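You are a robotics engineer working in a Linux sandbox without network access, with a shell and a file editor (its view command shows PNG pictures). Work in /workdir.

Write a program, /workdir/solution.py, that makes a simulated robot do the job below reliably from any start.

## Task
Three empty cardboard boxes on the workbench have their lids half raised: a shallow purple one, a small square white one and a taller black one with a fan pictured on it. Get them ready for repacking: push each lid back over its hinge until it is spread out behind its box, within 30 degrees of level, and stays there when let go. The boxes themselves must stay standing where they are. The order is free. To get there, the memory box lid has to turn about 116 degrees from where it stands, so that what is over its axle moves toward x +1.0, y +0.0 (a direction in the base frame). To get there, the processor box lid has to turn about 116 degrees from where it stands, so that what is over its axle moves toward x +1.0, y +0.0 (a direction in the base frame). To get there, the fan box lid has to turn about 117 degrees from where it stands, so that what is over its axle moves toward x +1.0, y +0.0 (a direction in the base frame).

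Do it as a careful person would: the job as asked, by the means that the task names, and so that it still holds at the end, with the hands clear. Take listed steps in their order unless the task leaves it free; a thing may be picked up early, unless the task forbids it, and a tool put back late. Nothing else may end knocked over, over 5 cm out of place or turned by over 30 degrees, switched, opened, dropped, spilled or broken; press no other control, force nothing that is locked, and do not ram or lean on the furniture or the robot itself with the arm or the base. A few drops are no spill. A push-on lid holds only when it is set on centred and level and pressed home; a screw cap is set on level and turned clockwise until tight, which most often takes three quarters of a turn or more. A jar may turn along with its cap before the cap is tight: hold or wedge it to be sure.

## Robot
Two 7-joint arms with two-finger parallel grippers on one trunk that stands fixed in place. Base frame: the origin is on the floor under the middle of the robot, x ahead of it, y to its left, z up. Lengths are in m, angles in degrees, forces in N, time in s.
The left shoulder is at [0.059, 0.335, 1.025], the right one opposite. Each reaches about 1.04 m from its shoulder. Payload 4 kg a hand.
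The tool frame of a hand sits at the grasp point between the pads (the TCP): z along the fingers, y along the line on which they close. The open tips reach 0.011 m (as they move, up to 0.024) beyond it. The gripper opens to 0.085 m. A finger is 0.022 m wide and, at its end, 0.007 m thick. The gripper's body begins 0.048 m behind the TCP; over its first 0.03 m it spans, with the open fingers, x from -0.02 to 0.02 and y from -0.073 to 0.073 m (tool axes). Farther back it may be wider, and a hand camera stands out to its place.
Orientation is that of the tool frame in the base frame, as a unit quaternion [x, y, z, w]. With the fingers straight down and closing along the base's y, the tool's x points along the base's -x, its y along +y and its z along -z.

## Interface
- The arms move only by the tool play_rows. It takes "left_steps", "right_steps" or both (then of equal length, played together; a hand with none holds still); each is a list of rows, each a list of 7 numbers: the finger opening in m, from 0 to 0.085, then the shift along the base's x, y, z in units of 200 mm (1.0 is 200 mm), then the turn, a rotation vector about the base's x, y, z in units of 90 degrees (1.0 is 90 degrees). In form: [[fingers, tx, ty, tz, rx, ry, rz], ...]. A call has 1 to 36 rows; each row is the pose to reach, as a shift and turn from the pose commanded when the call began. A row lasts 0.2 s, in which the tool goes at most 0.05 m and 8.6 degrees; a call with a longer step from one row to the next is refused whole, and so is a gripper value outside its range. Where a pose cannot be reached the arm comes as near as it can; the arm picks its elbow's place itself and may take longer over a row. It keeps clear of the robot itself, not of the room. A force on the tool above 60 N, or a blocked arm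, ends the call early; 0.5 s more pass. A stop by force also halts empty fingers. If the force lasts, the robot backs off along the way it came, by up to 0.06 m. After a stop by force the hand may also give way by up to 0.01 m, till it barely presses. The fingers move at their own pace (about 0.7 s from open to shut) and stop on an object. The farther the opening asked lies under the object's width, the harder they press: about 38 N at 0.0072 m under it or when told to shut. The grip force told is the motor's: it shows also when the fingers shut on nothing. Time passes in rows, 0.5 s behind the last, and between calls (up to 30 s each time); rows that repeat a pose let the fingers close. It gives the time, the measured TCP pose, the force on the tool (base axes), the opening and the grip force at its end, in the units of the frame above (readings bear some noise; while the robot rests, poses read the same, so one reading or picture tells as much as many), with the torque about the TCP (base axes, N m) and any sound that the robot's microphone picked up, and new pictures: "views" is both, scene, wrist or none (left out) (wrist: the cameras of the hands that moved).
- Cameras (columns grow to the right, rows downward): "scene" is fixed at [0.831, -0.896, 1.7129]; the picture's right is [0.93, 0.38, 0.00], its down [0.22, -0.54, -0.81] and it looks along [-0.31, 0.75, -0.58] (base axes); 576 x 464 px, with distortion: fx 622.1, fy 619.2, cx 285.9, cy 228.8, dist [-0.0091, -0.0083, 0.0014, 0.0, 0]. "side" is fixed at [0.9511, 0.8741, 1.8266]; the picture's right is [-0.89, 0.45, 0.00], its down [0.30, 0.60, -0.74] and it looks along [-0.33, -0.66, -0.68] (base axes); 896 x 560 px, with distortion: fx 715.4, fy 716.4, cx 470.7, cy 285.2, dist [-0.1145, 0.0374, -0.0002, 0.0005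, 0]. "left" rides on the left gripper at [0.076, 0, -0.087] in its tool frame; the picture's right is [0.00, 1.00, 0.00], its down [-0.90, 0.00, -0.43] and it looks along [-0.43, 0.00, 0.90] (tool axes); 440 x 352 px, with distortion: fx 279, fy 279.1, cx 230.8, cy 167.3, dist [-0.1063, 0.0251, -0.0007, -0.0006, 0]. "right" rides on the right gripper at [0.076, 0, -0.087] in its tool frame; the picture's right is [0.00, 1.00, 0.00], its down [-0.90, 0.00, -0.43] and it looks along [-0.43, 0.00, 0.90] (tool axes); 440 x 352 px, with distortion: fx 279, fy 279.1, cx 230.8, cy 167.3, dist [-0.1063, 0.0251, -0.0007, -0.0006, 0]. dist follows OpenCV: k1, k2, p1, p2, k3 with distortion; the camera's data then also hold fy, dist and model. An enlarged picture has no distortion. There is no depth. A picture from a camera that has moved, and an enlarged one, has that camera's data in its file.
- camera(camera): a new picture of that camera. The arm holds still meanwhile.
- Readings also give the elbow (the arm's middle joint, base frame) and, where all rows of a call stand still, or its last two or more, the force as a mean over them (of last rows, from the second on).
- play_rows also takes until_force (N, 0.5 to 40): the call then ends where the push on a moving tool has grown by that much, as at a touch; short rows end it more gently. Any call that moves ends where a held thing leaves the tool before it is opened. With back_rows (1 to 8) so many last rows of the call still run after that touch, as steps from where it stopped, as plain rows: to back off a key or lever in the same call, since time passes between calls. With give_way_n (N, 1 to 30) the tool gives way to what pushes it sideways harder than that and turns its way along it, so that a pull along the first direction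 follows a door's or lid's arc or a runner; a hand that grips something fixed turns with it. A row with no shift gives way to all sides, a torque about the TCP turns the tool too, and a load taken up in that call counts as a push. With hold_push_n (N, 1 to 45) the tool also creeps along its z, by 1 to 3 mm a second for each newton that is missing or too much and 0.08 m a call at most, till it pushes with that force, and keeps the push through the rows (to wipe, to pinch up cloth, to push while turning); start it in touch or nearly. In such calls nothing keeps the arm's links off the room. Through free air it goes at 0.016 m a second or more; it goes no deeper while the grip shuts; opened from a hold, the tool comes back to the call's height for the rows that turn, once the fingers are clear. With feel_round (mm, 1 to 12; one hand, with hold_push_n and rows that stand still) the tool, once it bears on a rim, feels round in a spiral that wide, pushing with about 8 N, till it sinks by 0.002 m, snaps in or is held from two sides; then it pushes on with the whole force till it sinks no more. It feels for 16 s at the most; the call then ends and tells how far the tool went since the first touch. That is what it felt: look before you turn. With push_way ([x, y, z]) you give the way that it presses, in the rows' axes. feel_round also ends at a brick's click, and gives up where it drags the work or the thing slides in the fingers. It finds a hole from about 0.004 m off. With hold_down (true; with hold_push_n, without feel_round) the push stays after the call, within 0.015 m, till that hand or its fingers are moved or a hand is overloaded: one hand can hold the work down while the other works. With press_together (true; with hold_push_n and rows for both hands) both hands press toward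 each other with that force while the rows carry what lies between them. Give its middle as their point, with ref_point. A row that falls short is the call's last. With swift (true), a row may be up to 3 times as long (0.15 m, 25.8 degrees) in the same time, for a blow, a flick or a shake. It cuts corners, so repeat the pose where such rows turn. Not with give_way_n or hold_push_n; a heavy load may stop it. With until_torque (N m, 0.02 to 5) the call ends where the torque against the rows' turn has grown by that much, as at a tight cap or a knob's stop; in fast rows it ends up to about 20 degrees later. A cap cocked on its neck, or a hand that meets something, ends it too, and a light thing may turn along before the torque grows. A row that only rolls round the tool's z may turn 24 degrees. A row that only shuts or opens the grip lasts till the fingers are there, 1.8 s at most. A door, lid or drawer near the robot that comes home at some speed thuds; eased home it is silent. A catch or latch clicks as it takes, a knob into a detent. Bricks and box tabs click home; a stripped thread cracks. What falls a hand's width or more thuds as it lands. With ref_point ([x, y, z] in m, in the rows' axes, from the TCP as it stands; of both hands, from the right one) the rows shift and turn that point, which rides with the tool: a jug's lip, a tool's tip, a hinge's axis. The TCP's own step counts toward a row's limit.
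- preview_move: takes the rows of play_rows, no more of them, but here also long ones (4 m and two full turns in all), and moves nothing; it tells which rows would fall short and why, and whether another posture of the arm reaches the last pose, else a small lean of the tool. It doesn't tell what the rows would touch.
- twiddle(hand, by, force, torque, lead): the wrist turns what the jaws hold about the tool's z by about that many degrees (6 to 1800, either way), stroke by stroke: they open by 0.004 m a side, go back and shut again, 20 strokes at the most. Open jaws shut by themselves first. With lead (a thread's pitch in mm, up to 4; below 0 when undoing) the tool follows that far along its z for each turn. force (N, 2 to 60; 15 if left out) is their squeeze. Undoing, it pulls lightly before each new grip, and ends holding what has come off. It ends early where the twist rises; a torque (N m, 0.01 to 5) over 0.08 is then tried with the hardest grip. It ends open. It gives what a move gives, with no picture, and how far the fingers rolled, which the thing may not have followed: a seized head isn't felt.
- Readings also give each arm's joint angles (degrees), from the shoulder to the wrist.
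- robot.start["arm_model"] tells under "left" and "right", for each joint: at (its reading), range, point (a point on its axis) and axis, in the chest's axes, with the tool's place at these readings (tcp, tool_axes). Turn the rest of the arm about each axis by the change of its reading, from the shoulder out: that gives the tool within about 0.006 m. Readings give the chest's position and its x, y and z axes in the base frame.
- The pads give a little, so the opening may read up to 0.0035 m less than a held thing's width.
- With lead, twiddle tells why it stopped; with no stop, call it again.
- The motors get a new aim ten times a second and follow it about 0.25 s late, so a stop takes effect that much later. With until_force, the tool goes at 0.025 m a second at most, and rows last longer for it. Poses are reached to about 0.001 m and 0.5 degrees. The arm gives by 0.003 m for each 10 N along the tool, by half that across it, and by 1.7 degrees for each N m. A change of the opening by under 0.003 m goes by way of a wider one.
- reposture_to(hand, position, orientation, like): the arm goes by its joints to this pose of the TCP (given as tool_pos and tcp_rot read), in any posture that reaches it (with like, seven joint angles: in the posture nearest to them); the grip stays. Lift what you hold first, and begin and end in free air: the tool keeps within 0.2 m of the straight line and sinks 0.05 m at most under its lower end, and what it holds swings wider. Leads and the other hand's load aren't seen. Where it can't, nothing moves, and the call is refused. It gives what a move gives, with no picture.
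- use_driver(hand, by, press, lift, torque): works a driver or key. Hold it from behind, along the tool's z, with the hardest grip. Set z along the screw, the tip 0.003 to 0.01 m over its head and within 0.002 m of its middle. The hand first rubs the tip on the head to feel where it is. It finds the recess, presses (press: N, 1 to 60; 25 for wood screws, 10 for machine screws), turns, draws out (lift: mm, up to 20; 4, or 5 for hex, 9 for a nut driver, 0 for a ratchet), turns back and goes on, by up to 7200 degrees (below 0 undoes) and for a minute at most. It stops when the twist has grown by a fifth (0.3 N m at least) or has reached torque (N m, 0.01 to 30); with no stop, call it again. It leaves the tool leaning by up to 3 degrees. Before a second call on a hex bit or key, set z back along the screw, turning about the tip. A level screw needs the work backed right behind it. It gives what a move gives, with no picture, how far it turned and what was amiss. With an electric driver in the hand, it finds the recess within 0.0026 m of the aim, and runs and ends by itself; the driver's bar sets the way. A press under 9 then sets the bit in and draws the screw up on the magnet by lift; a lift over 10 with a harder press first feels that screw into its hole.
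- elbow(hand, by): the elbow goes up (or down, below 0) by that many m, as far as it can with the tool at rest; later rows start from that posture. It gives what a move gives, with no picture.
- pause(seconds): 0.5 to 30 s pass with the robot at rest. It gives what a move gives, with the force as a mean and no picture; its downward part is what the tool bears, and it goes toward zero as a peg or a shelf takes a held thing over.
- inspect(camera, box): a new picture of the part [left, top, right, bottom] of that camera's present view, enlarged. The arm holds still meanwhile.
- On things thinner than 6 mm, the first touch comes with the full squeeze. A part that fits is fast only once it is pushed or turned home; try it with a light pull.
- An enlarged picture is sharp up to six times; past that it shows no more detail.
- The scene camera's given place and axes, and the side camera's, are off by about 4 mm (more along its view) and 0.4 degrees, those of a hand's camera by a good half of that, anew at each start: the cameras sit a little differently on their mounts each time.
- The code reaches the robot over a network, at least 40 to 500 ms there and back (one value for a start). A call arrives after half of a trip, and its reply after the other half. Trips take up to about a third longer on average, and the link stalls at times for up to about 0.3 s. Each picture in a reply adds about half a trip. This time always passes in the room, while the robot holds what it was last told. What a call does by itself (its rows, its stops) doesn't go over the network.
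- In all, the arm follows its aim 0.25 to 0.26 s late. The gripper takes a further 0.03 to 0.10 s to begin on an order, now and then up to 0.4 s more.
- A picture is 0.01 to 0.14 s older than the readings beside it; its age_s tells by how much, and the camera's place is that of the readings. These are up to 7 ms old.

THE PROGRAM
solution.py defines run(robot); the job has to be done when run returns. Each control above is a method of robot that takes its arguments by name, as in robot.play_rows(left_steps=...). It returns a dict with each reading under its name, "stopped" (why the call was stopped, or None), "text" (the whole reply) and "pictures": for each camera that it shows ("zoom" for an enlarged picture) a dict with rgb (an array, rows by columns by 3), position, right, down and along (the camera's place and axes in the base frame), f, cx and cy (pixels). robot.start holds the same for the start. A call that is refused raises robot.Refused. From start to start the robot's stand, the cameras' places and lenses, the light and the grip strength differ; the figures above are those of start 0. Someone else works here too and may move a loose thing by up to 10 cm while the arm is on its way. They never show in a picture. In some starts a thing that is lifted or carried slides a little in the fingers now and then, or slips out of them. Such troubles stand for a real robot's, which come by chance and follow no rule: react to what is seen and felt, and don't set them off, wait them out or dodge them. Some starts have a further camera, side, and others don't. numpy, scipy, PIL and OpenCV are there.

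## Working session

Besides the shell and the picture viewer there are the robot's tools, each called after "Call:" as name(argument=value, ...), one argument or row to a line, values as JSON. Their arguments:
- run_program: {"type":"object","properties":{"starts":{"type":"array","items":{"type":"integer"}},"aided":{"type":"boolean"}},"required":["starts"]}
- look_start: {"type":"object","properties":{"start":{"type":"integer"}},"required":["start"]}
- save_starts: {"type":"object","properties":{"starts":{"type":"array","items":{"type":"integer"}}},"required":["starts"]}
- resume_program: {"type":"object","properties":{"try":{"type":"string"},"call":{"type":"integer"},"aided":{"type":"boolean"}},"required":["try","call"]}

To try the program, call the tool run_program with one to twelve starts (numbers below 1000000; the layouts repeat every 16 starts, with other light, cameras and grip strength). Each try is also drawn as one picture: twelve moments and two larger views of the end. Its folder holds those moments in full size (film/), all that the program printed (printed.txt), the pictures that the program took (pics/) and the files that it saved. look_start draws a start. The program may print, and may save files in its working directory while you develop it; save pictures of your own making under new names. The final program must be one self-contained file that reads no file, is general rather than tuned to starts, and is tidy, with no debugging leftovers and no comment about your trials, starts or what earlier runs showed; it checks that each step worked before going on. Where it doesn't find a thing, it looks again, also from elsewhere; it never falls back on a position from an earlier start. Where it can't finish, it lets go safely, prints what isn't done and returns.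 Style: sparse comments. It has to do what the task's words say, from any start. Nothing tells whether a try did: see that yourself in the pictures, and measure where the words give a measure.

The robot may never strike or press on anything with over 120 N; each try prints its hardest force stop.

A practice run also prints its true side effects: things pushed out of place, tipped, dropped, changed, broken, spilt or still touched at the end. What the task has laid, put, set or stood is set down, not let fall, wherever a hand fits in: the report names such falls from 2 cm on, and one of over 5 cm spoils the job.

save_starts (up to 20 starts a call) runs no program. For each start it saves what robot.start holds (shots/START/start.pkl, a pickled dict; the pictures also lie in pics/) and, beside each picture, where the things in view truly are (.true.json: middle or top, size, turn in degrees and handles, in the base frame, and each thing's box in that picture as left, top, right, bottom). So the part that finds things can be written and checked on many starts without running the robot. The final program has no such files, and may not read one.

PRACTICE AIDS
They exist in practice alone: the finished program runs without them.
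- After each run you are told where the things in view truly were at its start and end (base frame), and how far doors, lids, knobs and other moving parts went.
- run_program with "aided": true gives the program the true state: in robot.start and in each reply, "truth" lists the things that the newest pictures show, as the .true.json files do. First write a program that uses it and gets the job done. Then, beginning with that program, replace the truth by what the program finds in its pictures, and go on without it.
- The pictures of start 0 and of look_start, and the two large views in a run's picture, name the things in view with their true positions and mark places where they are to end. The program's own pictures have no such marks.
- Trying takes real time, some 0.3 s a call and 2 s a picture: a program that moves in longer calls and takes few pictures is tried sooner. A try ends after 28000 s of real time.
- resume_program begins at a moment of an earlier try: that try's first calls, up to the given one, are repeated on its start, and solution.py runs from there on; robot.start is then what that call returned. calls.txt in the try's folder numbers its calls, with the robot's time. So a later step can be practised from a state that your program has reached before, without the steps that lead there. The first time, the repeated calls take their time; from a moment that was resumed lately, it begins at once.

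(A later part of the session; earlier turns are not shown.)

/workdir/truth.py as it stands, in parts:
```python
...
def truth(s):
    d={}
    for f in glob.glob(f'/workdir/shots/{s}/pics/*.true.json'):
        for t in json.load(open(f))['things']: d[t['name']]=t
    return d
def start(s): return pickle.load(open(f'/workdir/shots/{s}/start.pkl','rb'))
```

View /workdir/runs/003_start0/film.png

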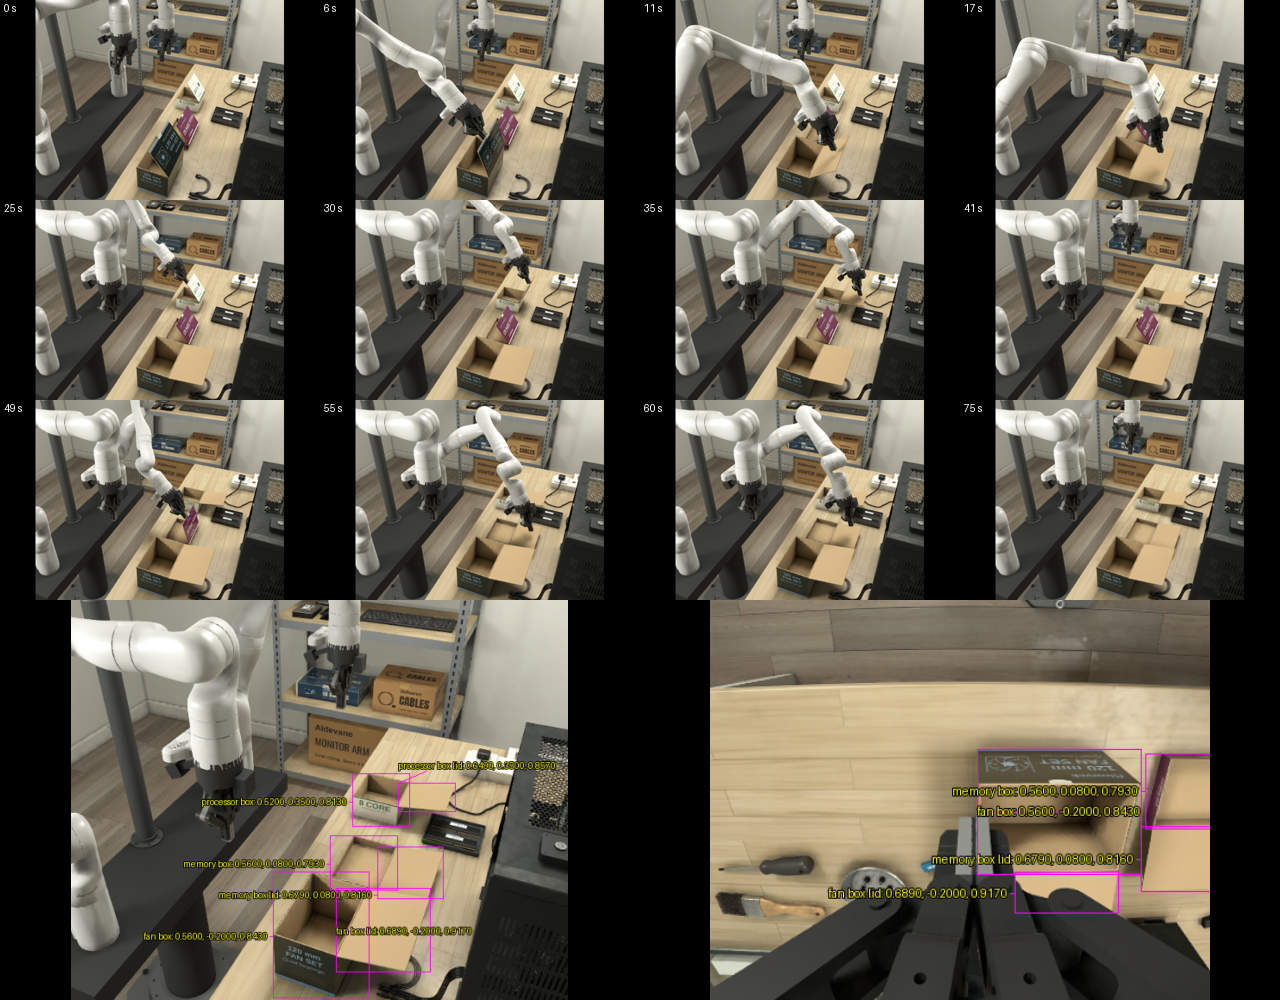

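```bash
cd /workdir; cat > solution.py <<'E'
import numpy as np, pickle
from scipy.spatial.transform import Rotation as Rot

TIP=0.024
def tool_rot(tilt,yaw=0.0):
    return Rot.from_euler('z',yaw,degrees=True)*Rot.from_euler('y',180-tilt,degrees=True)

class R:
    def __init__(s,robot):
        s.r=robot; s.last=robot.start; s.truth={}; s.log=[]
        s.upd(robot.start)
    def upd(s,o):
        if 'left_tool_pos' in o: s.last=o
        for t in o.get('truth',[]): s.truth[t['name']]=t
    def pose(s,h): return np.array(s.last[h+'_tool_pos']),Rot.from_quat(s.last[h+'_tcp_rot'])
    def path(s,h,way,grip=0.0,step=0.04,turn=7.5,**kw):
        p,q=s.pose(h); pts=[]
        for p1,q1 in way:
            rv=(q1*q.inv()).as_rotvec()
            n=int(max(1,np.ceil(np.linalg.norm(p1-p)/step),np.ceil(np.degrees(np.linalg.norm(rv))/turn)))
            for k in range(1,n+1): pts.append((p+(p1-p)*k/n,Rot.from_rotvec(rv*k/n)*q))
            p,q=p1,q1
        while pts:
            p0,q0=s.pose(h); ch,pts=pts[:36],pts[36:]
            rows=[[grip,*((p-p0)/0.2),*((q*q0.inv()).as_rotvec(degrees=True)/90)] for p,q in ch]
            o=s.r.play_rows(**{h+'_steps':[[float(x) for x in r] for r in rows]},**kw); s.upd(o)
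            if o['stopped']: print('STOP',o['stopped']); break
        e=np.linalg.norm(s.pose(h)[0]-way[-1][0])
        if e>0.004: print('short',e,o['text'][:300])
        return o
    def snap(s,tag,cams):
        pics={}
        for c in cams:
            o=s.r.camera(camera=c); s.upd(o); pics.update(o['pictures'])
        s.log.append(dict(tag=tag,pictures=pics,truth=dict(s.truth),read={k:v for k,v in s.last.items() if k not in('pictures','truth')}))
        print(tag,[(s.truth[n+' box lid']['pivot'],s.truth[n+' box lid']['axis'][0],s.truth[n+' box lid']['now']) for n in ('fan','processor','memory')])

def run(robot):
    r=R(robot)
    fixed=[c for c in ('scene','side') if c in robot.start['pictures']]
    home={'left':(np.array([0.36,0.25,1.2]),tool_rot(22)),'right':(np.array([0.36,-0.22,1.2]),tool_rot(22))}
    for h in home: r.path(h,[home[h]])
    r.snap('survey',fixed+['left','right'])
    for name,h,L in [('fan','right',0.13),('processor','left',0.13),('memory','left',0.12)]:
        def at(th,rad,tilt,off=0):
            piv=np.array(r.truth[name+' box lid']['pivot'])
            t=np.radians(th); q=tool_rot(tilt)
            d=np.array([-np.cos(t),0,np.sin(t)]); n=np.array([-np.sin(t),0,-np.cos(t)])
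            phi=np.radians(tilt+th-90)
            tip=piv+rad*d+n*(0.011*abs(np.cos(phi))+off)
            return tip-q.apply([0,0,TIP]),q
        def look():
            piv=np.array(r.truth[name+' box lid']['pivot'])
            return piv+[-0.19,0,0.24],tool_rot(30)
        r.path(h,[look()]); r.snap(name+' look',fixed+[h])
        r.path(h,[at(54,L+0.03,30,0.02)]); r.snap(name+' pre',fixed+[h])
        print(r.last[h+'_joint angles'])
        r.path(h,[at(54,L+0.03,30,0.02),at(54,L-0.028,30,0.02)],step=0.02)
        r.path(h,[at(t,L-0.028,30) for t in np.linspace(54,162,19)])
        print(r.last[h+'_joint angles'])
        p,q=r.pose(h)
        r.path(h,[(p+[-0.03,0,0.1],q),look()]); r.snap(name+' after',fixed+[h])
        if name!='processor': r.path(h,[home[h]])
    r.snap('end',fixed+['left','right'])
    pickle.dump(r.log,open('log.pkl','wb'))
E
```

```text
(no output)
```

Call:
run_program(
  starts=[1,2,3,4,6,8],
  aided=true,
)

```text
start 1: the program ran to its end; ended at 59 s after 54 calls; force stops 0; side effects: none; picture: runs/004_start1/film.png
truly, at the start (base frame, m): memory box lid middle [0.636, 0.03, 0.857], turned to 54.2 degrees (shut 0.0, open 170.0); processor box lid middle [0.598, 0.3, 0.9], turned to 53.9 degrees (shut 0.0, open 170.0); fan box lid middle [0.637, -0.25, 0.96], turned to 53.0 degrees (shut 0.0, open 170.0); fan box middle [0.61, -0.25, 0.843], turned -90.0 degrees; memory box middle [0.61, 0.03, 0.793], turned -90.0 degrees
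truly, at the end (base frame, m): memory box lid middle [0.729, 0.03, 0.816], turned to 170.0 degrees (shut 0.0, open 170.0); processor box lid middle [0.699, 0.3, 0.857], turned to 170.0 degrees (shut 0.0, open 170.0); fan box lid middle [0.739, -0.25, 0.917], turned to 170.0 degrees (shut 0.0, open 170.0); fan box middle [0.61, -0.25, 0.843], turned -90.0 degrees
truly, parts that move: memory box lid turns from 0 (shut) to 170 (open) degrees: 54.2 at the start, 54.2 to 170 on the way, 170 at the end; processor box lid turns from 0 (shut) to 170 (open) degrees: 53.9 at the start, 53.9 to 170 on the way, 170 at the end; fan box lid turns from 0 (shut) to 170 (open) degrees: 53 at the start, 53 to 170 on the way, 170 at the end; six-pin plug latch turns from 0 (shut) to 14 (open) degrees: -0 at the start, -0 to -0 on the way, -0 at the end; spare plug latch turns from 0 (shut) to 14 (open) degrees: -0 at the start, -0 to -0 on the way, -0 at the end; power supply switch turns from -12 (shut) to 12 (open) degrees: -12 at the start, -12 to -12 on the way, -12 at the end
survey [([0.675, -0.25, 0.907], 0.0, 53.0), ([0.635, 0.3, 0.847], 0.0, 53.9), ([0.67, 0.03, 0.807], 0.0, 54.2)]
fan look [([0.675, -0.25, 0.907], 0.0, 53.0), ([0.635, 0.3, 0.847], 0.0, 53.9), ([0.67, 0.03, 0.807], 0.0, 54.2)]
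fan pre [([0.675, -0.25, 0.907], 0.0, 53.0), ([0.635, 0.3, 0.847], 0.0, 53.9), ([0.67, 0.03, 0.807], 0.0, 54.2)]
[-4.9, 8.7, -20.4, 107.2, 17.3, 36.5, 153.9]
[-1.3, 39.8, -17.6, 74.2, 25.4, 39.4, 154.6]
fan after [([0.675, -0.25, 0.907], 0.0, 170.0), ([0.635, 0.3, 0.847], 0.0, 53.9), ([0.67, 0.03, 0.807], 0.0, 54.2)]
processor look [([0.675, -0.25, 0.907], 0.0, 170.0), ([0.635, 0.3, 0.847], 0.0, 53.9), ([0.67, 0.03, 0.807], 0.0, 54.2)]
processor pre [([0.675, -0.25, 0.907], 0.0, 170.0), ([0.635, 0.3, 0.847], 0.0, 53.9), ([0.67, 0.03, 0.807], 0.0, 54.2)]
[20.5, 6.5, 16.3, 122.7, 1.9, 21.1, 173.4]
[-5.3, 38.2, -13.6, 90.0, 25.0, 24.3, 156.3]
processor after [([0.675, -0.25, 0.907], 0.0, 170.0), ([0.635, 0.3, 0.847], 0.0, 170.0), ([0.67, 0.03, 0.807], 0.0, 54.2)]
short 0.0041701318923986685 clock: 40.0
left_tool_pos: [0.4769, 0.0327, 1.0463]
left_tcp_rot: [0.0, 0.966, 0.002, 0.258]
left_contact_force: [-0.8, 0.5, 0.4]
left_wrist_torque: [0.0, 0.01, 0.01]
left_gripper_width: 0.0
left_grasp_force: 23.9
left_joint angles: [21.4, 18.1, -35.8, 96.4, 42.1, 57.3, 105.8]
left_elbow: [0.1812, 0
memory look [([0.675, -0.25, 0.907], 0.0, 170.0), ([0.635, 0.3, 0.847], 0.0, 170.0), ([0.67, 0.03, 0.807], 0.0, 54.2)]
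short 0.005384416894540036 clock: 42.7
left_tool_pos: [0.5465, 0.0252, 0.9292]
left_tcp_rot: [0.0, 0.967, 0.002, 0.256]
left_contact_force: [-0.3, -1.3, 0.6]
left_wrist_torque: [0.0, -0.01, -0.02]
left_gripper_width: 0.0
left_grasp_force: 23.9
left_joint angles: [23.8, 32.4, -27.9, 98.2, 55.7, 44.2, 96.0]
left_elbow: [0.2676,
memory pre [([0.675, -0.25, 0.907], 0.0, 170.0), ([0.635, 0.3, 0.847], 0.0, 170.0), ([0.67, 0.03, 0.807], 0.0, 54.2)]
[23.8, 32.4, -27.9, 98.2, 55.7, 44.2, 96.0]
[17.0, 55.9, -27.4, 65.6, 54.7, 45.4, 117.6]
memory after [([0.675, -0.25, 0.907], 0.0, 170.0), ([0.635, 0.3, 0.847], 0.0, 170.0), ([0.67, 0.03, 0.807], 0.0, 170.0)]
end [([0.675, -0.25, 0.907], 0.0, 170.0), ([0.635, 0.3, 0.847], 0.0, 170.0), ([0.67, 0.03, 0.807], 0.0, 170.0)]

start 2: the program ran to its end; ended at 54 s after 54 calls; force stops 0; side effects: none; picture: runs/004_start2/film.png
truly, at the start (base frame, m): memory box lid middle [0.586, 0.03, 0.857], turned to 54.2 degrees (shut 0.0, open 170.0); processor box lid middle [0.548, 0.3, 0.9], turned to 53.9 degrees (shut 0.0, open 170.0); fan box lid middle [0.587, -0.25, 0.96], turned to 53.0 degrees (shut 0.0, open 170.0); processor box middle [0.52, 0.3, 0.813], turned -90.0 degrees; memory box middle [0.56, 0.03, 0.793], turned -90.0 degrees; fan box middle [0.56, -0.25, 0.843], turned -90.0 degrees
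truly, at the end (base frame, m): memory box lid middle [0.679, 0.03, 0.816], turned to 170.0 degrees (shut 0.0, open 170.0); processor box lid middle [0.649, 0.3, 0.857], turned to 170.0 degrees (shut 0.0, open 170.0); fan box lid middle [0.689, -0.25, 0.917], turned to 170.0 degrees (shut 0.0, open 170.0); fan box middle [0.56, -0.25, 0.843], turned -90.0 degrees; processor box middle [0.52, 0.3, 0.813], turned -90.0 degrees
truly, parts that move: memory box lid turns from 0 (shut) to 170 (open) degrees: 54.2 at the start, 54.2 to 170 on the way, 170 at the end; processor box lid turns from 0 (shut) to 170 (open) degrees: 53.9 at the start, 53.9 to 170 on the way, 170 at the end; fan box lid turns from 0 (shut) to 170 (open) degrees: 53 at the start, 53 to 170 on the way, 170 at the end; six-pin plug latch turns from 0 (shut) to 14 (open) degrees: -0 at the start, -0 to -0 on the way, -0 at the end; spare plug latch turns from 0 (shut) to 14 (open) degrees: -0 at the start, -0 to -0 on the way, -0 at the end; power supply switch turns from -12 (shut) to 12 (open) degrees: -12 at the start, -12 to -12 on the way, -12 at the end
survey [([0.625, -0.25, 0.907], 0.0, 53.0), ([0.585, 0.3, 0.847], 0.0, 53.9), ([0.62, 0.03, 0.807], 0.0, 54.2)]
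fan look [([0.625, -0.25, 0.907], 0.0, 53.0), ([0.585, 0.3, 0.847], 0.0, 53.9), ([0.62, 0.03, 0.807], 0.0, 54.2)]
fan pre [([0.625, -0.25, 0.907], 0.0, 53.0), ([0.585, 0.3, 0.847], 0.0, 53.9), ([0.62, 0.03, 0.807], 0.0, 54.2)]
[22.1, 1.1, 6.2, 115.4, 14.0, 35.3, 154.6]
[6.0, 32.5, -4.7, 86.1, 13.2, 32.6, 161.3]
fan after [([0.625, -0.25, 0.907], 0.0, 170.0), ([0.585, 0.3, 0.847], 0.0, 53.9), ([0.62, 0.03, 0.807], 0.0, 54.2)]
processor look [([0.625, -0.25, 0.907], 0.0, 170.0), ([0.585, 0.3, 0.847], 0.0, 53.9), ([0.62, 0.03, 0.807], 0.0, 54.2)]
processor pre [([0.625, -0.25, 0.907], 0.0, 170.0), ([0.585, 0.3, 0.847], 0.0, 53.9), ([0.62, 0.03, 0.807], 0.0, 54.2)]
[12.8, -0.9, 5.4, 129.5, 10.9, 21.7, 163.5]
[-3.7, 32.8, -10.9, 99.8, 24.1, 19.4, 155.2]
processor after [([0.625, -0.25, 0.907], 0.0, 170.0), ([0.585, 0.3, 0.847], 0.0, 170.0), ([0.62, 0.03, 0.807], 0.0, 54.2)]
memory look [([0.625, -0.25, 0.907], 0.0, 170.0), ([0.585, 0.3, 0.847], 0.0, 170.0), ([0.62, 0.03, 0.807], 0.0, 54.2)]
memory pre [([0.625, -0.25, 0.907], 0.0, 170.0), ([0.585, 0.3, 0.847], 0.0, 170.0), ([0.62, 0.03, 0.807], 0.0, 54.2)]
[20.3, 30.1, -38.0, 105.8, 62.7, 47.6, 84.9]
[14.9, 52.3, -33.0, 77.3, 64.4, 45.7, 105.4]
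memory after [([0.625, -0.25, 0.907], 0.0, 170.0), ([0.585, 0.3, 0.847], 0.0, 170.0), ([0.62, 0.03, 0.807], 0.0, 170.0)]
end [([0.625, -0.25, 0.907], 0.0, 170.0), ([0.585, 0.3, 0.847], 0.0, 170.0), ([0.62, 0.03, 0.807], 0.0, 170.0)]

start 3: the program ran to its end; ended at 45 s after 54 calls; force stops 0; side effects: none; picture: runs/004_start3/film.png
truly, at the start (base frame, m): memory box lid middle [0.586, 0.08, 0.857], turned to 54.2 degrees (shut 0.0, open 170.0); processor box lid middle [0.548, 0.35, 0.9], turned to 53.9 degrees (shut 0.0, open 170.0); fan box lid middle [0.587, -0.2, 0.96], turned to 53.0 degrees (shut 0.0, open 170.0); fan box middle [0.56, -0.2, 0.843], turned -90.0 degrees; memory box middle [0.56, 0.08, 0.793], turned -90.0 degrees; spare plug latch middle [0.71, -0.146, 0.792], turned to -0.0 degrees (shut 0.0, open 14.0); spare eight-pin plug middle [0.708, -0.146, 0.785], turned -90.0 degrees
truly, at the end (base frame, m): memory box lid middle [0.679, 0.08, 0.816], turned to 170.0 degrees (shut 0.0, open 170.0); processor box lid middle [0.649, 0.35, 0.857], turned to 170.0 degrees (shut 0.0, open 170.0); fan box lid middle [0.689, -0.2, 0.917], turned to 170.0 degrees (shut 0.0, open 170.0); fan box middle [0.56, -0.2, 0.843], turned -90.0 degrees; processor box middle [0.52, 0.35, 0.813], turned -90.0 degrees
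truly, parts that move: memory box lid turns from 0 (shut) to 170 (open) degrees: 54.2 at the start, 54.2 to 170 on the way, 170 at the end; processor box lid turns from 0 (shut) to 170 (open) degrees: 53.9 at the start, 53.9 to 170 on the way, 170 at the end; fan box lid turns from 0 (shut) to 170 (open) degrees: 53 at the start, 53 to 170 on the way, 170 at the end; spare plug latch turns from 0 (shut) to 14 (open) degrees: -0 at the start, -0 to -0 on the way, -0 at the end; six-pin plug latch turns from 0 (shut) to 14 (open) degrees: -0 at the start, -0 to -0 on the way, -0 at the end; power supply switch turns from -12 (shut) to 12 (open) degrees: -12 at the start, -12 to -12 on the way, -12 at the end
survey [([0.625, -0.2, 0.907], 0.0, 53.0), ([0.585, 0.35, 0.847], 0.0, 53.9), ([0.62, 0.08, 0.807], 0.0, 54.2)]
fan look [([0.625, -0.2, 0.907], 0.0, 53.0), ([0.585, 0.35, 0.847], 0.0, 53.9), ([0.62, 0.08, 0.807], 0.0, 54.2)]
fan pre [([0.625, -0.2, 0.907], 0.0, 53.0), ([0.585, 0.35, 0.847], 0.0, 53.9), ([0.62, 0.08, 0.807], 0.0, 54.2)]
[0.2, 4.8, -25.9, 111.8, 24.0, 38.6, 138.9]
[1.9, 35.5, -21.1, 83.5, 34.1, 37.5, 141.3]
fan after [([0.625, -0.2, 0.907], 0.0, 170.0), ([0.585, 0.35, 0.847], 0.0, 53.9), ([0.62, 0.08, 0.807], 0.0, 54.2)]
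processor look [([0.625, -0.2, 0.907], 0.0, 170.0), ([0.585, 0.35, 0.847], 0.0, 53.9), ([0.62, 0.08, 0.807], 0.0, 54.2)]
processor pre [([0.625, -0.2, 0.907], 0.0, 170.0), ([0.585, 0.35, 0.847], 0.0, 53.9), ([0.62, 0.08, 0.807], 0.0, 54.2)]
[65.9, -5.1, 68.4, 131.3, 8.8, 20.9, 176.3]
[150.2, -36.9, 142.5, 101.2, 51.9, 25.0, 140.7]
processor after [([0.625, -0.2, 0.907], 0.0, 170.0), ([0.585, 0.35, 0.847], 0.0, 170.0), ([0.62, 0.08, 0.807], 0.0, 54.2)]
memory look [([0.625, -0.2, 0.907], 0.0, 170.0), ([0.585, 0.35, 0.847], 0.0, 170.0), ([0.62, 0.08, 0.807], 0.0, 54.2)]
memory pre [([0.625, -0.2, 0.907], 0.0, 170.0), ([0.585, 0.35, 0.847], 0.0, 170.0), ([0.62, 0.08, 0.807], 0.0, 54.2)]
[60.3, 21.5, 25.0, 114.1, 23.1, 23.9, 122.2]
[33.4, 45.1, 10.6, 84.3, 14.1, 24.9, 140.8]
memory after [([0.625, -0.2, 0.907], 0.0, 170.0), ([0.585, 0.35, 0.847], 0.0, 170.0), ([0.62, 0.08, 0.807], 0.0, 170.0)]
short 0.004614108798023637 clock: 44.7
left_tool_pos: [0.3569, 0.2488, 1.1968]
left_tcp_rot: [0.001, 0.982, 0.0, 0.191]
left_contact_force: [0.1, 0.7, -0.4]
left_wrist_torque: [-0.01, -0.01, 0.0]
left_gripper_width: 0.0
left_grasp_force: 15.4
left_joint angles: [54.8, -17.3, 19.0, 96.1, 18.4, 82.3, 144.9]
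left_elbow: [-0.0059
end [([0.625, -0.2, 0.907], 0.0, 170.0), ([0.585, 0.35, 0.847], 0.0, 170.0), ([0.62, 0.08, 0.807], 0.0, 170.0)]

start 4: the program ran to its end; ended at 47 s after 54 calls; force stops 0; side effects: none; picture: runs/004_start4/film.png
truly, at the start (base frame, m): memory box lid middle [0.636, 0.03, 0.857], turned to 54.2 degrees (shut 0.0, open 170.0); processor box lid middle [0.598, 0.3, 0.9], turned to 53.9 degrees (shut 0.0, open 170.0); fan box lid middle [0.637, -0.25, 0.96], turned to 53.0 degrees (shut 0.0, open 170.0)
truly, at the end (base frame, m): memory box lid middle [0.729, 0.03, 0.816], turned to 170.0 degrees (shut 0.0, open 170.0); processor box lid middle [0.699, 0.3, 0.857], turned to 170.0 degrees (shut 0.0, open 170.0); fan box lid middle [0.739, -0.25, 0.917], turned to 170.0 degrees (shut 0.0, open 170.0); fan box middle [0.61, -0.25, 0.843], turned -90.0 degrees
truly, parts that move: memory box lid turns from 0 (shut) to 170 (open) degrees: 54.2 at the start, 54.2 to 170 on the way, 170 at the end; processor box lid turns from 0 (shut) to 170 (open) degrees: 53.9 at the start, 53.9 to 170 on the way, 170 at the end; fan box lid turns from 0 (shut) to 170 (open) degrees: 53 at the start, 53 to 170 on the way, 170 at the end; six-pin plug latch turns from 0 (shut) to 14 (open) degrees: -0 at the start, -0 to -0 on the way, -0 at the end; spare plug latch turns from 0 (shut) to 14 (open) degrees: -0 at the start, -0 to -0 on the way, -0 at the end
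survey [([0.675, -0.25, 0.907], 0.0, 53.0), ([0.635, 0.3, 0.847], 0.0, 53.9), ([0.67, 0.03, 0.807], 0.0, 54.2)]
fan look [([0.675, -0.25, 0.907], 0.0, 53.0), ([0.635, 0.3, 0.847], 0.0, 53.9), ([0.67, 0.03, 0.807], 0.0, 54.2)]
fan pre [([0.675, -0.25, 0.907], 0.0, 53.0), ([0.635, 0.3, 0.847], 0.0, 53.9), ([0.67, 0.03, 0.807], 0.0, 54.2)]
[23.7, 7.2, 11.9, 108.4, 7.7, 35.3, 162.5]
[6.3, 38.6, -3.9, 74.6, 11.5, 37.6, 164.1]
fan after [([0.675, -0.25, 0.907], 0.0, 170.0), ([0.635, 0.3, 0.847], 0.0, 53.9), ([0.67, 0.03, 0.807], 0.0, 54.2)]
processor look [([0.675, -0.25, 0.907], 0.0, 170.0), ([0.635, 0.3, 0.847], 0.0, 53.9), ([0.67, 0.03, 0.807], 0.0, 54.2)]
processor pre [([0.675, -0.25, 0.907], 0.0, 170.0), ([0.635, 0.3, 0.847], 0.0, 53.9), ([0.67, 0.03, 0.807], 0.0, 54.2)]
[19.7, 5.9, 14.8, 123.1, 4.3, 21.1, 170.9]
[-4.2, 38.3, -12.0, 89.3, 22.3, 24.3, 158.5]
processor after [([0.675, -0.25, 0.907], 0.0, 170.0), ([0.635, 0.3, 0.847], 0.0, 170.0), ([0.67, 0.03, 0.807], 0.0, 54.2)]
memory look [([0.675, -0.25, 0.907], 0.0, 170.0), ([0.635, 0.3, 0.847], 0.0, 170.0), ([0.67, 0.03, 0.807], 0.0, 54.2)]
memory pre [([0.675, -0.25, 0.907], 0.0, 170.0), ([0.635, 0.3, 0.847], 0.0, 170.0), ([0.67, 0.03, 0.807], 0.0, 54.2)]
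[22.6, 32.0, -29.2, 99.0, 56.6, 44.3, 95.0]
[17.2, 56.3, -28.1, 65.1, 55.6, 46.6, 117.0]
memory after [([0.675, -0.25, 0.907], 0.0, 170.0), ([0.635, 0.3, 0.847], 0.0, 170.0), ([0.67, 0.03, 0.807], 0.0, 170.0)]
end [([0.675, -0.25, 0.907], 0.0, 170.0), ([0.635, 0.3, 0.847], 0.0, 170.0), ([0.67, 0.03, 0.807], 0.0, 170.0)]

start 6: the program ran to its end; ended at 68 s after 54 calls; force stops 0; side effects: none; picture: runs/004_start6/film.png
truly, at the start (base frame, m): memory box lid middle [0.586, 0.08, 0.857], turned to 54.2 degrees (shut 0.0, open 170.0); processor box lid middle [0.548, 0.35, 0.9], turned to 53.9 degrees (shut 0.0, open 170.0); fan box lid middle [0.587, -0.2, 0.96], turned to 53.0 degrees (shut 0.0, open 170.0); fan box middle [0.56, -0.2, 0.843], turned -90.0 degrees
truly, at the end (base frame, m): memory box lid middle [0.679, 0.08, 0.816], turned to 170.0 degrees (shut 0.0, open 170.0); processor box lid middle [0.649, 0.35, 0.857], turned to 170.0 degrees (shut 0.0, open 170.0); fan box lid middle [0.689, -0.2, 0.917], turned to 170.0 degrees (shut 0.0, open 170.0); fan box middle [0.56, -0.2, 0.843], turned -90.0 degrees; processor box middle [0.52, 0.35, 0.813], turned -90.0 degrees
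truly, parts that move: memory box lid turns from 0 (shut) to 170 (open) degrees: 54.2 at the start, 54.2 to 170 on the way, 170 at the end; processor box lid turns from 0 (shut) to 170 (open) degrees: 53.9 at the start, 53.9 to 170 on the way, 170 at the end; fan box lid turns from 0 (shut) to 170 (open) degrees: 53 at the start, 53 to 170 on the way, 170 at the end; spare plug latch turns from 0 (shut) to 14 (open) degrees: -0 at the start, -0 to -0 on the way, -0 at the end; power supply switch turns from -12 (shut) to 12 (open) degrees: -12 at the start, -12 to -12 on the way, -12 at the end
survey [([0.625, -0.2, 0.907], 0.0, 53.0), ([0.585, 0.35, 0.847], 0.0, 53.9), ([0.62, 0.08, 0.807], 0.0, 54.2)]
fan look [([0.625, -0.2, 0.907], 0.0, 53.0), ([0.585, 0.35, 0.847], 0.0, 53.9), ([0.62, 0.08, 0.807], 0.0, 54.2)]
fan pre [([0.625, -0.2, 0.907], 0.0, 53.0), ([0.585, 0.35, 0.847], 0.0, 53.9), ([0.62, 0.08, 0.807], 0.0, 54.2)]
[27.1, 3.5, 2.2, 112.8, 20.2, 37.7, 142.2]
[15.0, 33.5, 1.0, 84.1, 11.5, 33.6, 157.8]
fan after [([0.625, -0.2, 0.907], 0.0, 170.0), ([0.585, 0.35, 0.847], 0.0, 53.9), ([0.62, 0.08, 0.807], 0.0, 54.2)]
processor look [([0.625, -0.2, 0.907], 0.0, 170.0), ([0.585, 0.35, 0.847], 0.0, 53.9), ([0.62, 0.08, 0.807], 0.0, 54.2)]
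processor pre [([0.625, -0.2, 0.907], 0.0, 170.0), ([0.585, 0.35, 0.847], 0.0, 53.9), ([0.62, 0.08, 0.807], 0.0, 54.2)]
[65.5, -5.2, 67.6, 131.2, 9.3, 21.0, 175.4]
[150.3, -36.6, 143.3, 101.6, 50.8, 24.1, 141.9]
processor after [([0.625, -0.2, 0.907], 0.0, 170.0), ([0.585, 0.35, 0.847], 0.0, 170.0), ([0.62, 0.08, 0.807], 0.0, 54.2)]
memory look [([0.625, -0.2, 0.907], 0.0, 170.0), ([0.585, 0.35, 0.847], 0.0, 170.0), ([0.62, 0.08, 0.807], 0.0, 54.2)]
memory pre [([0.625, -0.2, 0.907], 0.0, 170.0), ([0.585, 0.35, 0.847], 0.0, 170.0), ([0.62, 0.08, 0.807], 0.0, 54.2)]
[59.7, 21.5, 24.3, 113.9, 23.0, 24.3, 121.8]
[32.8, 44.9, 9.4, 84.3, 16.3, 25.1, 138.9]
memory after [([0.625, -0.2, 0.907], 0.0, 170.0), ([0.585, 0.35, 0.847], 0.0, 170.0), ([0.62, 0.08, 0.807], 0.0, 170.0)]
end [([0.625, -0.2, 0.907], 0.0, 170.0), ([0.585, 0.35, 0.847], 0.0, 170.0), ([0.62, 0.08, 0.807], 0.0, 170.0)]

start 8: the program ran to its end; ended at 75 s after 54 calls; force stops 0; side effects: none; picture: runs/004_start8/film.png
truly, at the start (base frame, m): memory box lid middle [0.586, 0.03, 0.857], turned to 54.2 degrees (shut 0.0, open 170.0); processor box lid middle [0.548, 0.3, 0.9], turned to 53.9 degrees (shut 0.0, open 170.0); fan box lid middle [0.587, -0.25, 0.96], turned to 53.0 degrees (shut 0.0, open 170.0); processor box middle [0.52, 0.3, 0.813], turned -90.0 degrees; memory box middle [0.56, 0.03, 0.793], turned -90.0 degrees
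truly, at the end (base frame, m): memory box lid middle [0.679, 0.03, 0.816], turned to 170.0 degrees (shut 0.0, open 170.0); processor box lid middle [0.649, 0.3, 0.857], turned to 170.0 degrees (shut 0.0, open 170.0); fan box lid middle [0.689, -0.25, 0.917], turned to 170.0 degrees (shut 0.0, open 170.0); fan box middle [0.56, -0.25, 0.843], turned -90.0 degrees; processor box middle [0.52, 0.3, 0.813], turned -90.0 degrees
truly, parts that move: memory box lid turns from 0 (shut) to 170 (open) degrees: 54.2 at the start, 54.2 to 170 on the way, 170 at the end; processor box lid turns from 0 (shut) to 170 (open) degrees: 53.9 at the start, 53.9 to 170 on the way, 170 at the end; fan box lid turns from 0 (shut) to 170 (open) degrees: 53 at the start, 53 to 170 on the way, 170 at the end; six-pin plug latch turns from 0 (shut) to 14 (open) degrees: -0 at the start, -0 to -0 on the way, -0 at the end; spare plug latch turns from 0 (shut) to 14 (open) degrees: -0 at the start, -0 to -0 on the way, -0 at the end; power supply switch turns from -12 (shut) to 12 (open) degrees: -12 at the start, -12 to -12 on the way, -12 at the end
survey [([0.625, -0.25, 0.907], 0.0, 53.0), ([0.585, 0.3, 0.847], 0.0, 53.9), ([0.62, 0.03, 0.807], 0.0, 54.2)]
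fan look [([0.625, -0.25, 0.907], 0.0, 53.0), ([0.585, 0.3, 0.847], 0.0, 53.9), ([0.62, 0.03, 0.807], 0.0, 54.2)]
fan pre [([0.625, -0.25, 0.907], 0.0, 53.0), ([0.585, 0.3, 0.847], 0.0, 53.9), ([0.62, 0.03, 0.807], 0.0, 54.2)]
[23.6, 1.1, 7.9, 115.2, 13.3, 35.5, 155.5]
[4.2, 32.6, -7.2, 86.0, 15.3, 32.8, 159.9]
fan after [([0.625, -0.25, 0.907], 0.0, 170.0), ([0.585, 0.3, 0.847], 0.0, 53.9), ([0.62, 0.03, 0.807], 0.0, 54.2)]
processor look [([0.625, -0.25, 0.907], 0.0, 170.0), ([0.585, 0.3, 0.847], 0.0, 53.9), ([0.62, 0.03, 0.807], 0.0, 54.2)]
processor pre [([0.625, -0.25, 0.907], 0.0, 170.0), ([0.585, 0.3, 0.847], 0.0, 53.9), ([0.62, 0.03, 0.807], 0.0, 54.2)]
[9.7, -0.6, 2.3, 129.6, 11.6, 21.5, 162.9]
[-4.2, 32.9, -11.6, 99.6, 24.3, 19.7, 155.6]
processor after [([0.625, -0.25, 0.907], 0.0, 170.0), ([0.585, 0.3, 0.847], 0.0, 170.0), ([0.62, 0.03, 0.807], 0.0, 54.2)]
short 0.004448595283907234 clock: 50.0
left_tool_pos: [0.4309, 0.0307, 1.0427]
left_tcp_rot: [-0.002, 0.966, 0.0, 0.259]
left_contact_force: [-0.4, -0.3, 0.5]
left_wrist_torque: [0.02, -0.01, 0.06]
left_gripper_width: 0.0001
left_grasp_force: 24.8
left_joint angles: [16.4, 17.0, -48.1, 101.3, 46.1, 60.3, 96.7]
left_elbow: [0.
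memory look [([0.625, -0.25, 0.907], 0.0, 170.0), ([0.585, 0.3, 0.847], 0.0, 170.0), ([0.62, 0.03, 0.807], 0.0, 54.2)]
memory pre [([0.625, -0.25, 0.907], 0.0, 170.0), ([0.585, 0.3, 0.847], 0.0, 170.0), ([0.62, 0.03, 0.807], 0.0, 54.2)]
[19.6, 30.1, -39.0, 105.8, 62.1, 48.1, 85.6]
[14.5, 52.8, -33.7, 76.7, 64.3, 45.8, 105.9]
memory after [([0.625, -0.25, 0.907], 0.0, 170.0), ([0.585, 0.3, 0.847], 0.0, 170.0), ([0.62, 0.03, 0.807], 0.0, 170.0)]
end [([0.625, -0.25, 0.907], 0.0, 170.0), ([0.585, 0.3, 0.847], 0.0, 170.0), ([0.62, 0.03, 0.807], 0.0, 170.0)]
```

```bash
cd /workdir; python -c "
import pickle,numpy as np
from PIL import Image
L=pickle.load(open('runs/004_start6/log.pkl','rb'))
ims=[(e['tag'],c,p['rgb']) for e in L for c,p in e['pictures'].items() if c in('left','right')]
print([(a,b) for a,b,_ in ims]); print({k:v for k,v in L[1]['pictures']['right'].items() if k!='rgb'})
M=Image.new('RGB',(440*4,352*3))
for k,(a,b,i) in enumerate(ims[:12]): M.paste(Image.fromarray(i),(k%4*440,k//4*352))
M.save('z.png')"
```

```text
[('survey', 'left'), ('survey', 'right'), ('fan look', 'right'), ('fan pre', 'right'), ('fan after', 'right'), ('processor look', 'left'), ('processor pre', 'left'), ('processor after', 'left'), ('memory look', 'left'), ('memory pre', 'left'), ('memory after', 'left'), ('end', 'left'), ('end', 'right')]
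{'position': array([ 0.3246, -0.2001,  1.1851]), 'right': array([ 0.005 ,  1.    , -0.0026]), 'down': array([ 5.599e-01, -7.000e-04,  8.285e-01]), 'along': array([ 0.8285, -0.0055, -0.5599]), 'f': 279.0, 'cx': 230.8, 'cy': 167.3, 'fy': 279.1, 'dist': array([-0.1063,  0.0251, -0.0007, -0.0006,  0.    ]), 'model': 'radial', 'age_s': 0.039}
```

View /workdir/z.png

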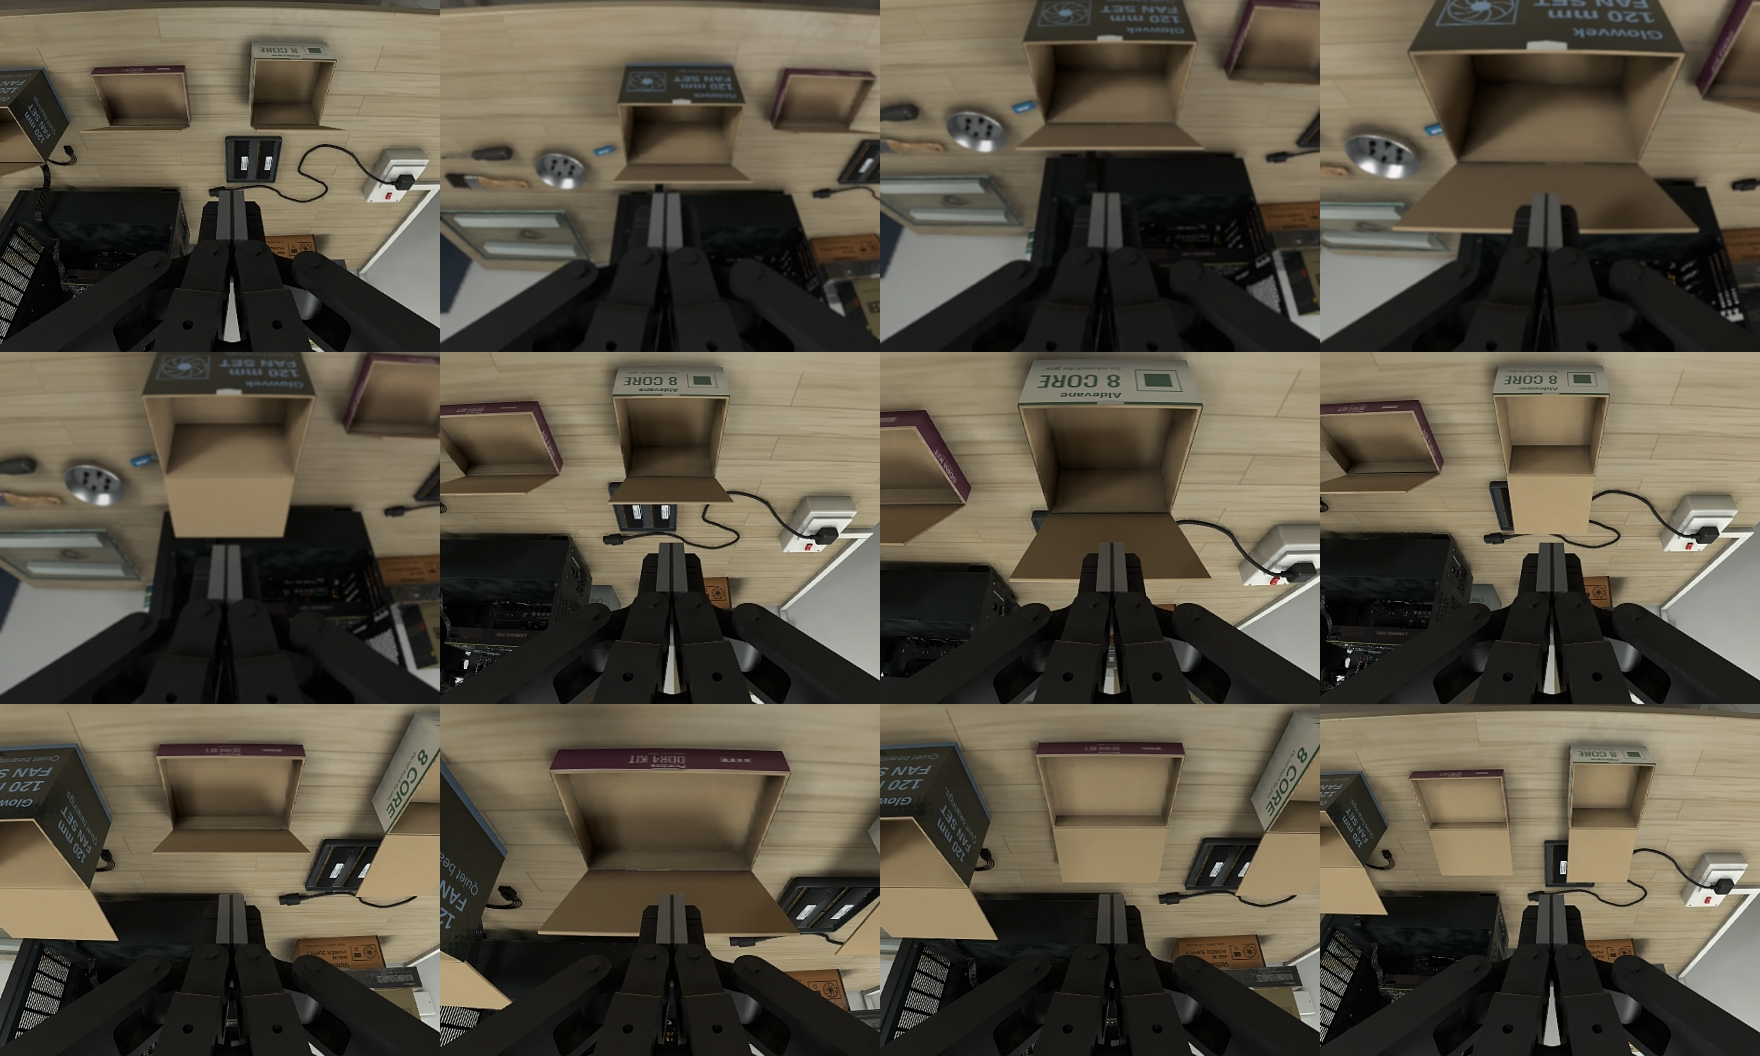

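```bash
cd /workdir; python - <<'E'
s=open('solution.py').read()
s=s[:s.index('def run')]
s=s.replace("        print(tag,[(s.truth[n+' box lid']['pivot'],s.truth[n+' box lid']['axis'][0],s.truth[n+' box lid']['now']) for n in ('fan','processor','memory')])\n","")
s=s.replace("if e>0.004: print('short',e,o['text'][:300])","if e>0.008: print('short',e)")
s+='''
def run(robot):
    r=R(robot)
    rng=np.random.default_rng(int(robot.start['pictures']['scene']['position'][0]*1e4))
    home={'left':(np.array([0.39,0.2,1.2]),tool_rot(15)),'right':(np.array([0.39,-0.17,1.2]),tool_rot(15))}
    for h in home: r.path(h,[home[h]])
    r.snap('survey',['scene','left','right'])
    B=[('fan','right',0.13,0.19),('processor','left',0.13,0.13),('memory','left',0.12,0.17)]
    for name,h,L,W in B:
        piv=np.array(r.truth[name+' box lid']['pivot']); sg=rng.choice([-1,1])
        p=np.array([piv[0]-L-0.04,piv[1]+sg*(W/2-0.015),0.78+0.008+TIP]); q=tool_rot(8)
        up=np.array([0,0,1.1-p[2]])
        r.path(h,[(p+up,q),(p,q)])
        r.path(h,[(p+[rng.uniform(0.045,0.075),0,0],q)],step=0.005,until_force=10)
        p,q=r.pose(h)
        r.path(h,[(p+[-0.02,0,0],q),(p+up+[-0.02,0,0],q),home[h]])
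    r.snap('survey',['scene','left','right'])
    print([(r.truth[n+' box lid']['pivot'],r.truth[n+' box lid']['axis']) for n in ('fan','processor','memory')])
    for name,h,L,W in B:
        piv=np.array(r.truth[name+' box lid']['pivot']); ax=r.truth[name+' box lid']['axis']
        yaw=np.degrees(np.arctan2(-ax[0],ax[1])); Y=Rot.from_euler('z',yaw,degrees=True)
        def at(th,rad,tilt,off=0):
            t=np.radians(th); q=tool_rot(tilt,yaw)
            d=Y.apply([-np.cos(t),0,np.sin(t)]); n=Y.apply([-np.sin(t),0,-np.cos(t)])
            phi=np.radians(tilt+th-90)
            tip=piv+rad*d+n*(0.011*abs(np.cos(phi))+off)
            return tip-q.apply([0,0,TIP]),q
        def look():
            return piv+Y.apply([-0.17,0,0.24]),tool_rot(24,yaw)
        r.path(h,[look()]); r.snap(name+' look',[h])
        r.path(h,[at(54,L+0.03,24,0.02)]); r.snap(name+' pre',[h])
        r.path(h,[at(54,L-0.028,24,0.02)],step=0.02)
        mid=rng.uniform(70,125)
        r.path(h,[at(t,L-0.028,24) for t in np.linspace(54,mid,10)])
        r.path(h,[at(mid,L-0.028,24,0.02),at(mid-15,L+0.05,24,0.02),look()]); r.snap(name+' mid',[h])
        r.path(h,[at(mid-15,L+0.05,24,0.02),at(mid,L-0.028,24,0.02)])
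        r.path(h,[at(t,L-0.028,24) for t in np.linspace(mid,162,12)])
        p,q=r.pose(h)
        r.path(h,[(p+[-0.03,0,0.1],q),look()]); r.snap(name+' after',[h])
        if name!='processor': r.path(h,[home[h]])
    r.snap('end',['scene','left','right'])
    pickle.dump(r.log,open('log.pkl','wb'))
'''
open('solution.py','w').write(s); open('gather.py','w').write(s)
E
```

```text
(no output)
```

Call:
run_program(
  starts=[15],
  aided=true,
)

```text
start 15: the program ran to its end; ended at 101 s after 58 calls; force stops 0; side effects: none; picture: runs/005_start15/film.png
truly, at the start (base frame, m): memory box lid middle [0.586, 0.03, 0.857], turned to 54.2 degrees (shut 0.0, open 170.0); processor box lid middle [0.548, 0.3, 0.9], turned to 53.9 degrees (shut 0.0, open 170.0); fan box lid middle [0.587, -0.25, 0.96], turned to 53.0 degrees (shut 0.0, open 170.0); processor box middle [0.52, 0.3, 0.813], turned -90.0 degrees; memory box middle [0.56, 0.03, 0.793], turned -90.0 degrees
truly, at the end (base frame, m): memory box lid middle [0.584, 0.023, 0.808], turned to -0.0 degrees (shut 0.0, open 170.0); processor box lid middle [0.554, 0.307, 0.848], turned to -0.0 degrees (shut 0.0, open 170.0); fan box lid middle [0.596, -0.252, 0.908], turned to -0.0 degrees (shut 0.0, open 170.0); fan box middle [0.596, -0.252, 0.843], turned -94.0 degrees; processor box middle [0.554, 0.307, 0.813], turned -79.0 degrees
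truly, parts that move: memory box lid turns from 0 (shut) to 170 (open) degrees: 54.2 at the start, -0 to 54.2 on the way, -0 at the end; processor box lid turns from 0 (shut) to 170 (open) degrees: 53.9 at the start, -0 to 53.9 on the way, -0 at the end; fan box lid turns from 0 (shut) to 170 (open) degrees: 53 at the start, -0 to 53 on the way, -0 at the end; spare plug latch turns from 0 (shut) to 14 (open) degrees: -0 at the start, -0 to -0 on the way, -0 at the end; bench socket switch turns from -12 (shut) to 12 (open) degrees: -12 at the start, -12 to -12 on the way, -12 at the end; power supply switch turns from -12 (shut) to 12 (open) degrees: -12 at the start, -12 to -12 on the way, -12 at the end
[([0.661, -0.256, 0.907], [0.07, 1.0, 0.0]), ([0.618, 0.319, 0.847], [-0.19, 0.98, 0.0]), ([0.643, 0.012, 0.807], [0.18, 0.98, 0.0])]
```

View /workdir/runs/005_start15/film.png

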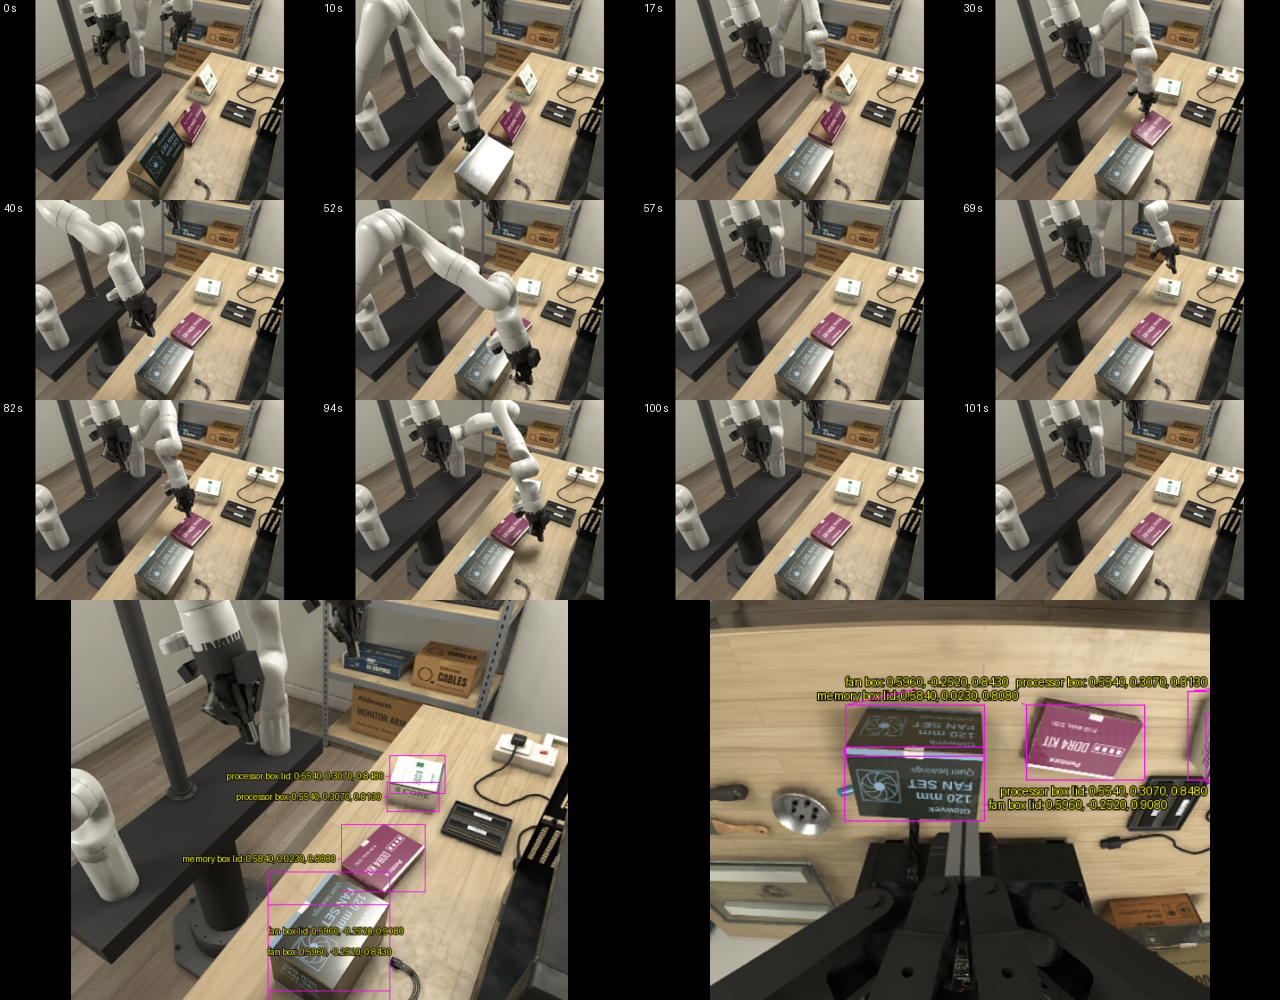

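```bash
cd /workdir; head -22 runs/005_start15/calls.txt | cut -c1-200; python -c "
import pickle
L=pickle.load(open('runs/005_start15/log.pkl','rb'))
for e in L[:3]: print(e['tag'],[e['truth'][n+' box lid']['now'] for n in ('fan','processor','memory')])"
```

```text
1 1.5 s play_rows
2 2.9 s play_rows
3 3.2 s camera
4 3.7 s camera
5 4.1 s camera
6 7.2 s play_rows
7 9.8 s play_rows
8 13.2 s play_rows
9 16.4 s play_rows
10 20.1 s play_rows
11 23.5 s play_rows
12 26.9 s play_rows
13 30.3 s play_rows
14 34.1 s play_rows
15 34.4 s camera
16 35.0 s camera
17 35.4 s camera
18 37.3 s play_rows
19 37.6 s camera
20 39.1 s play_rows
21 39.5 s camera
22 41.0 s play_rows
survey [53.0, 53.9, 54.2]
survey [-0.0, -0.0, -0.0]
fan look [-0.0, -0.0, -0.0]
```

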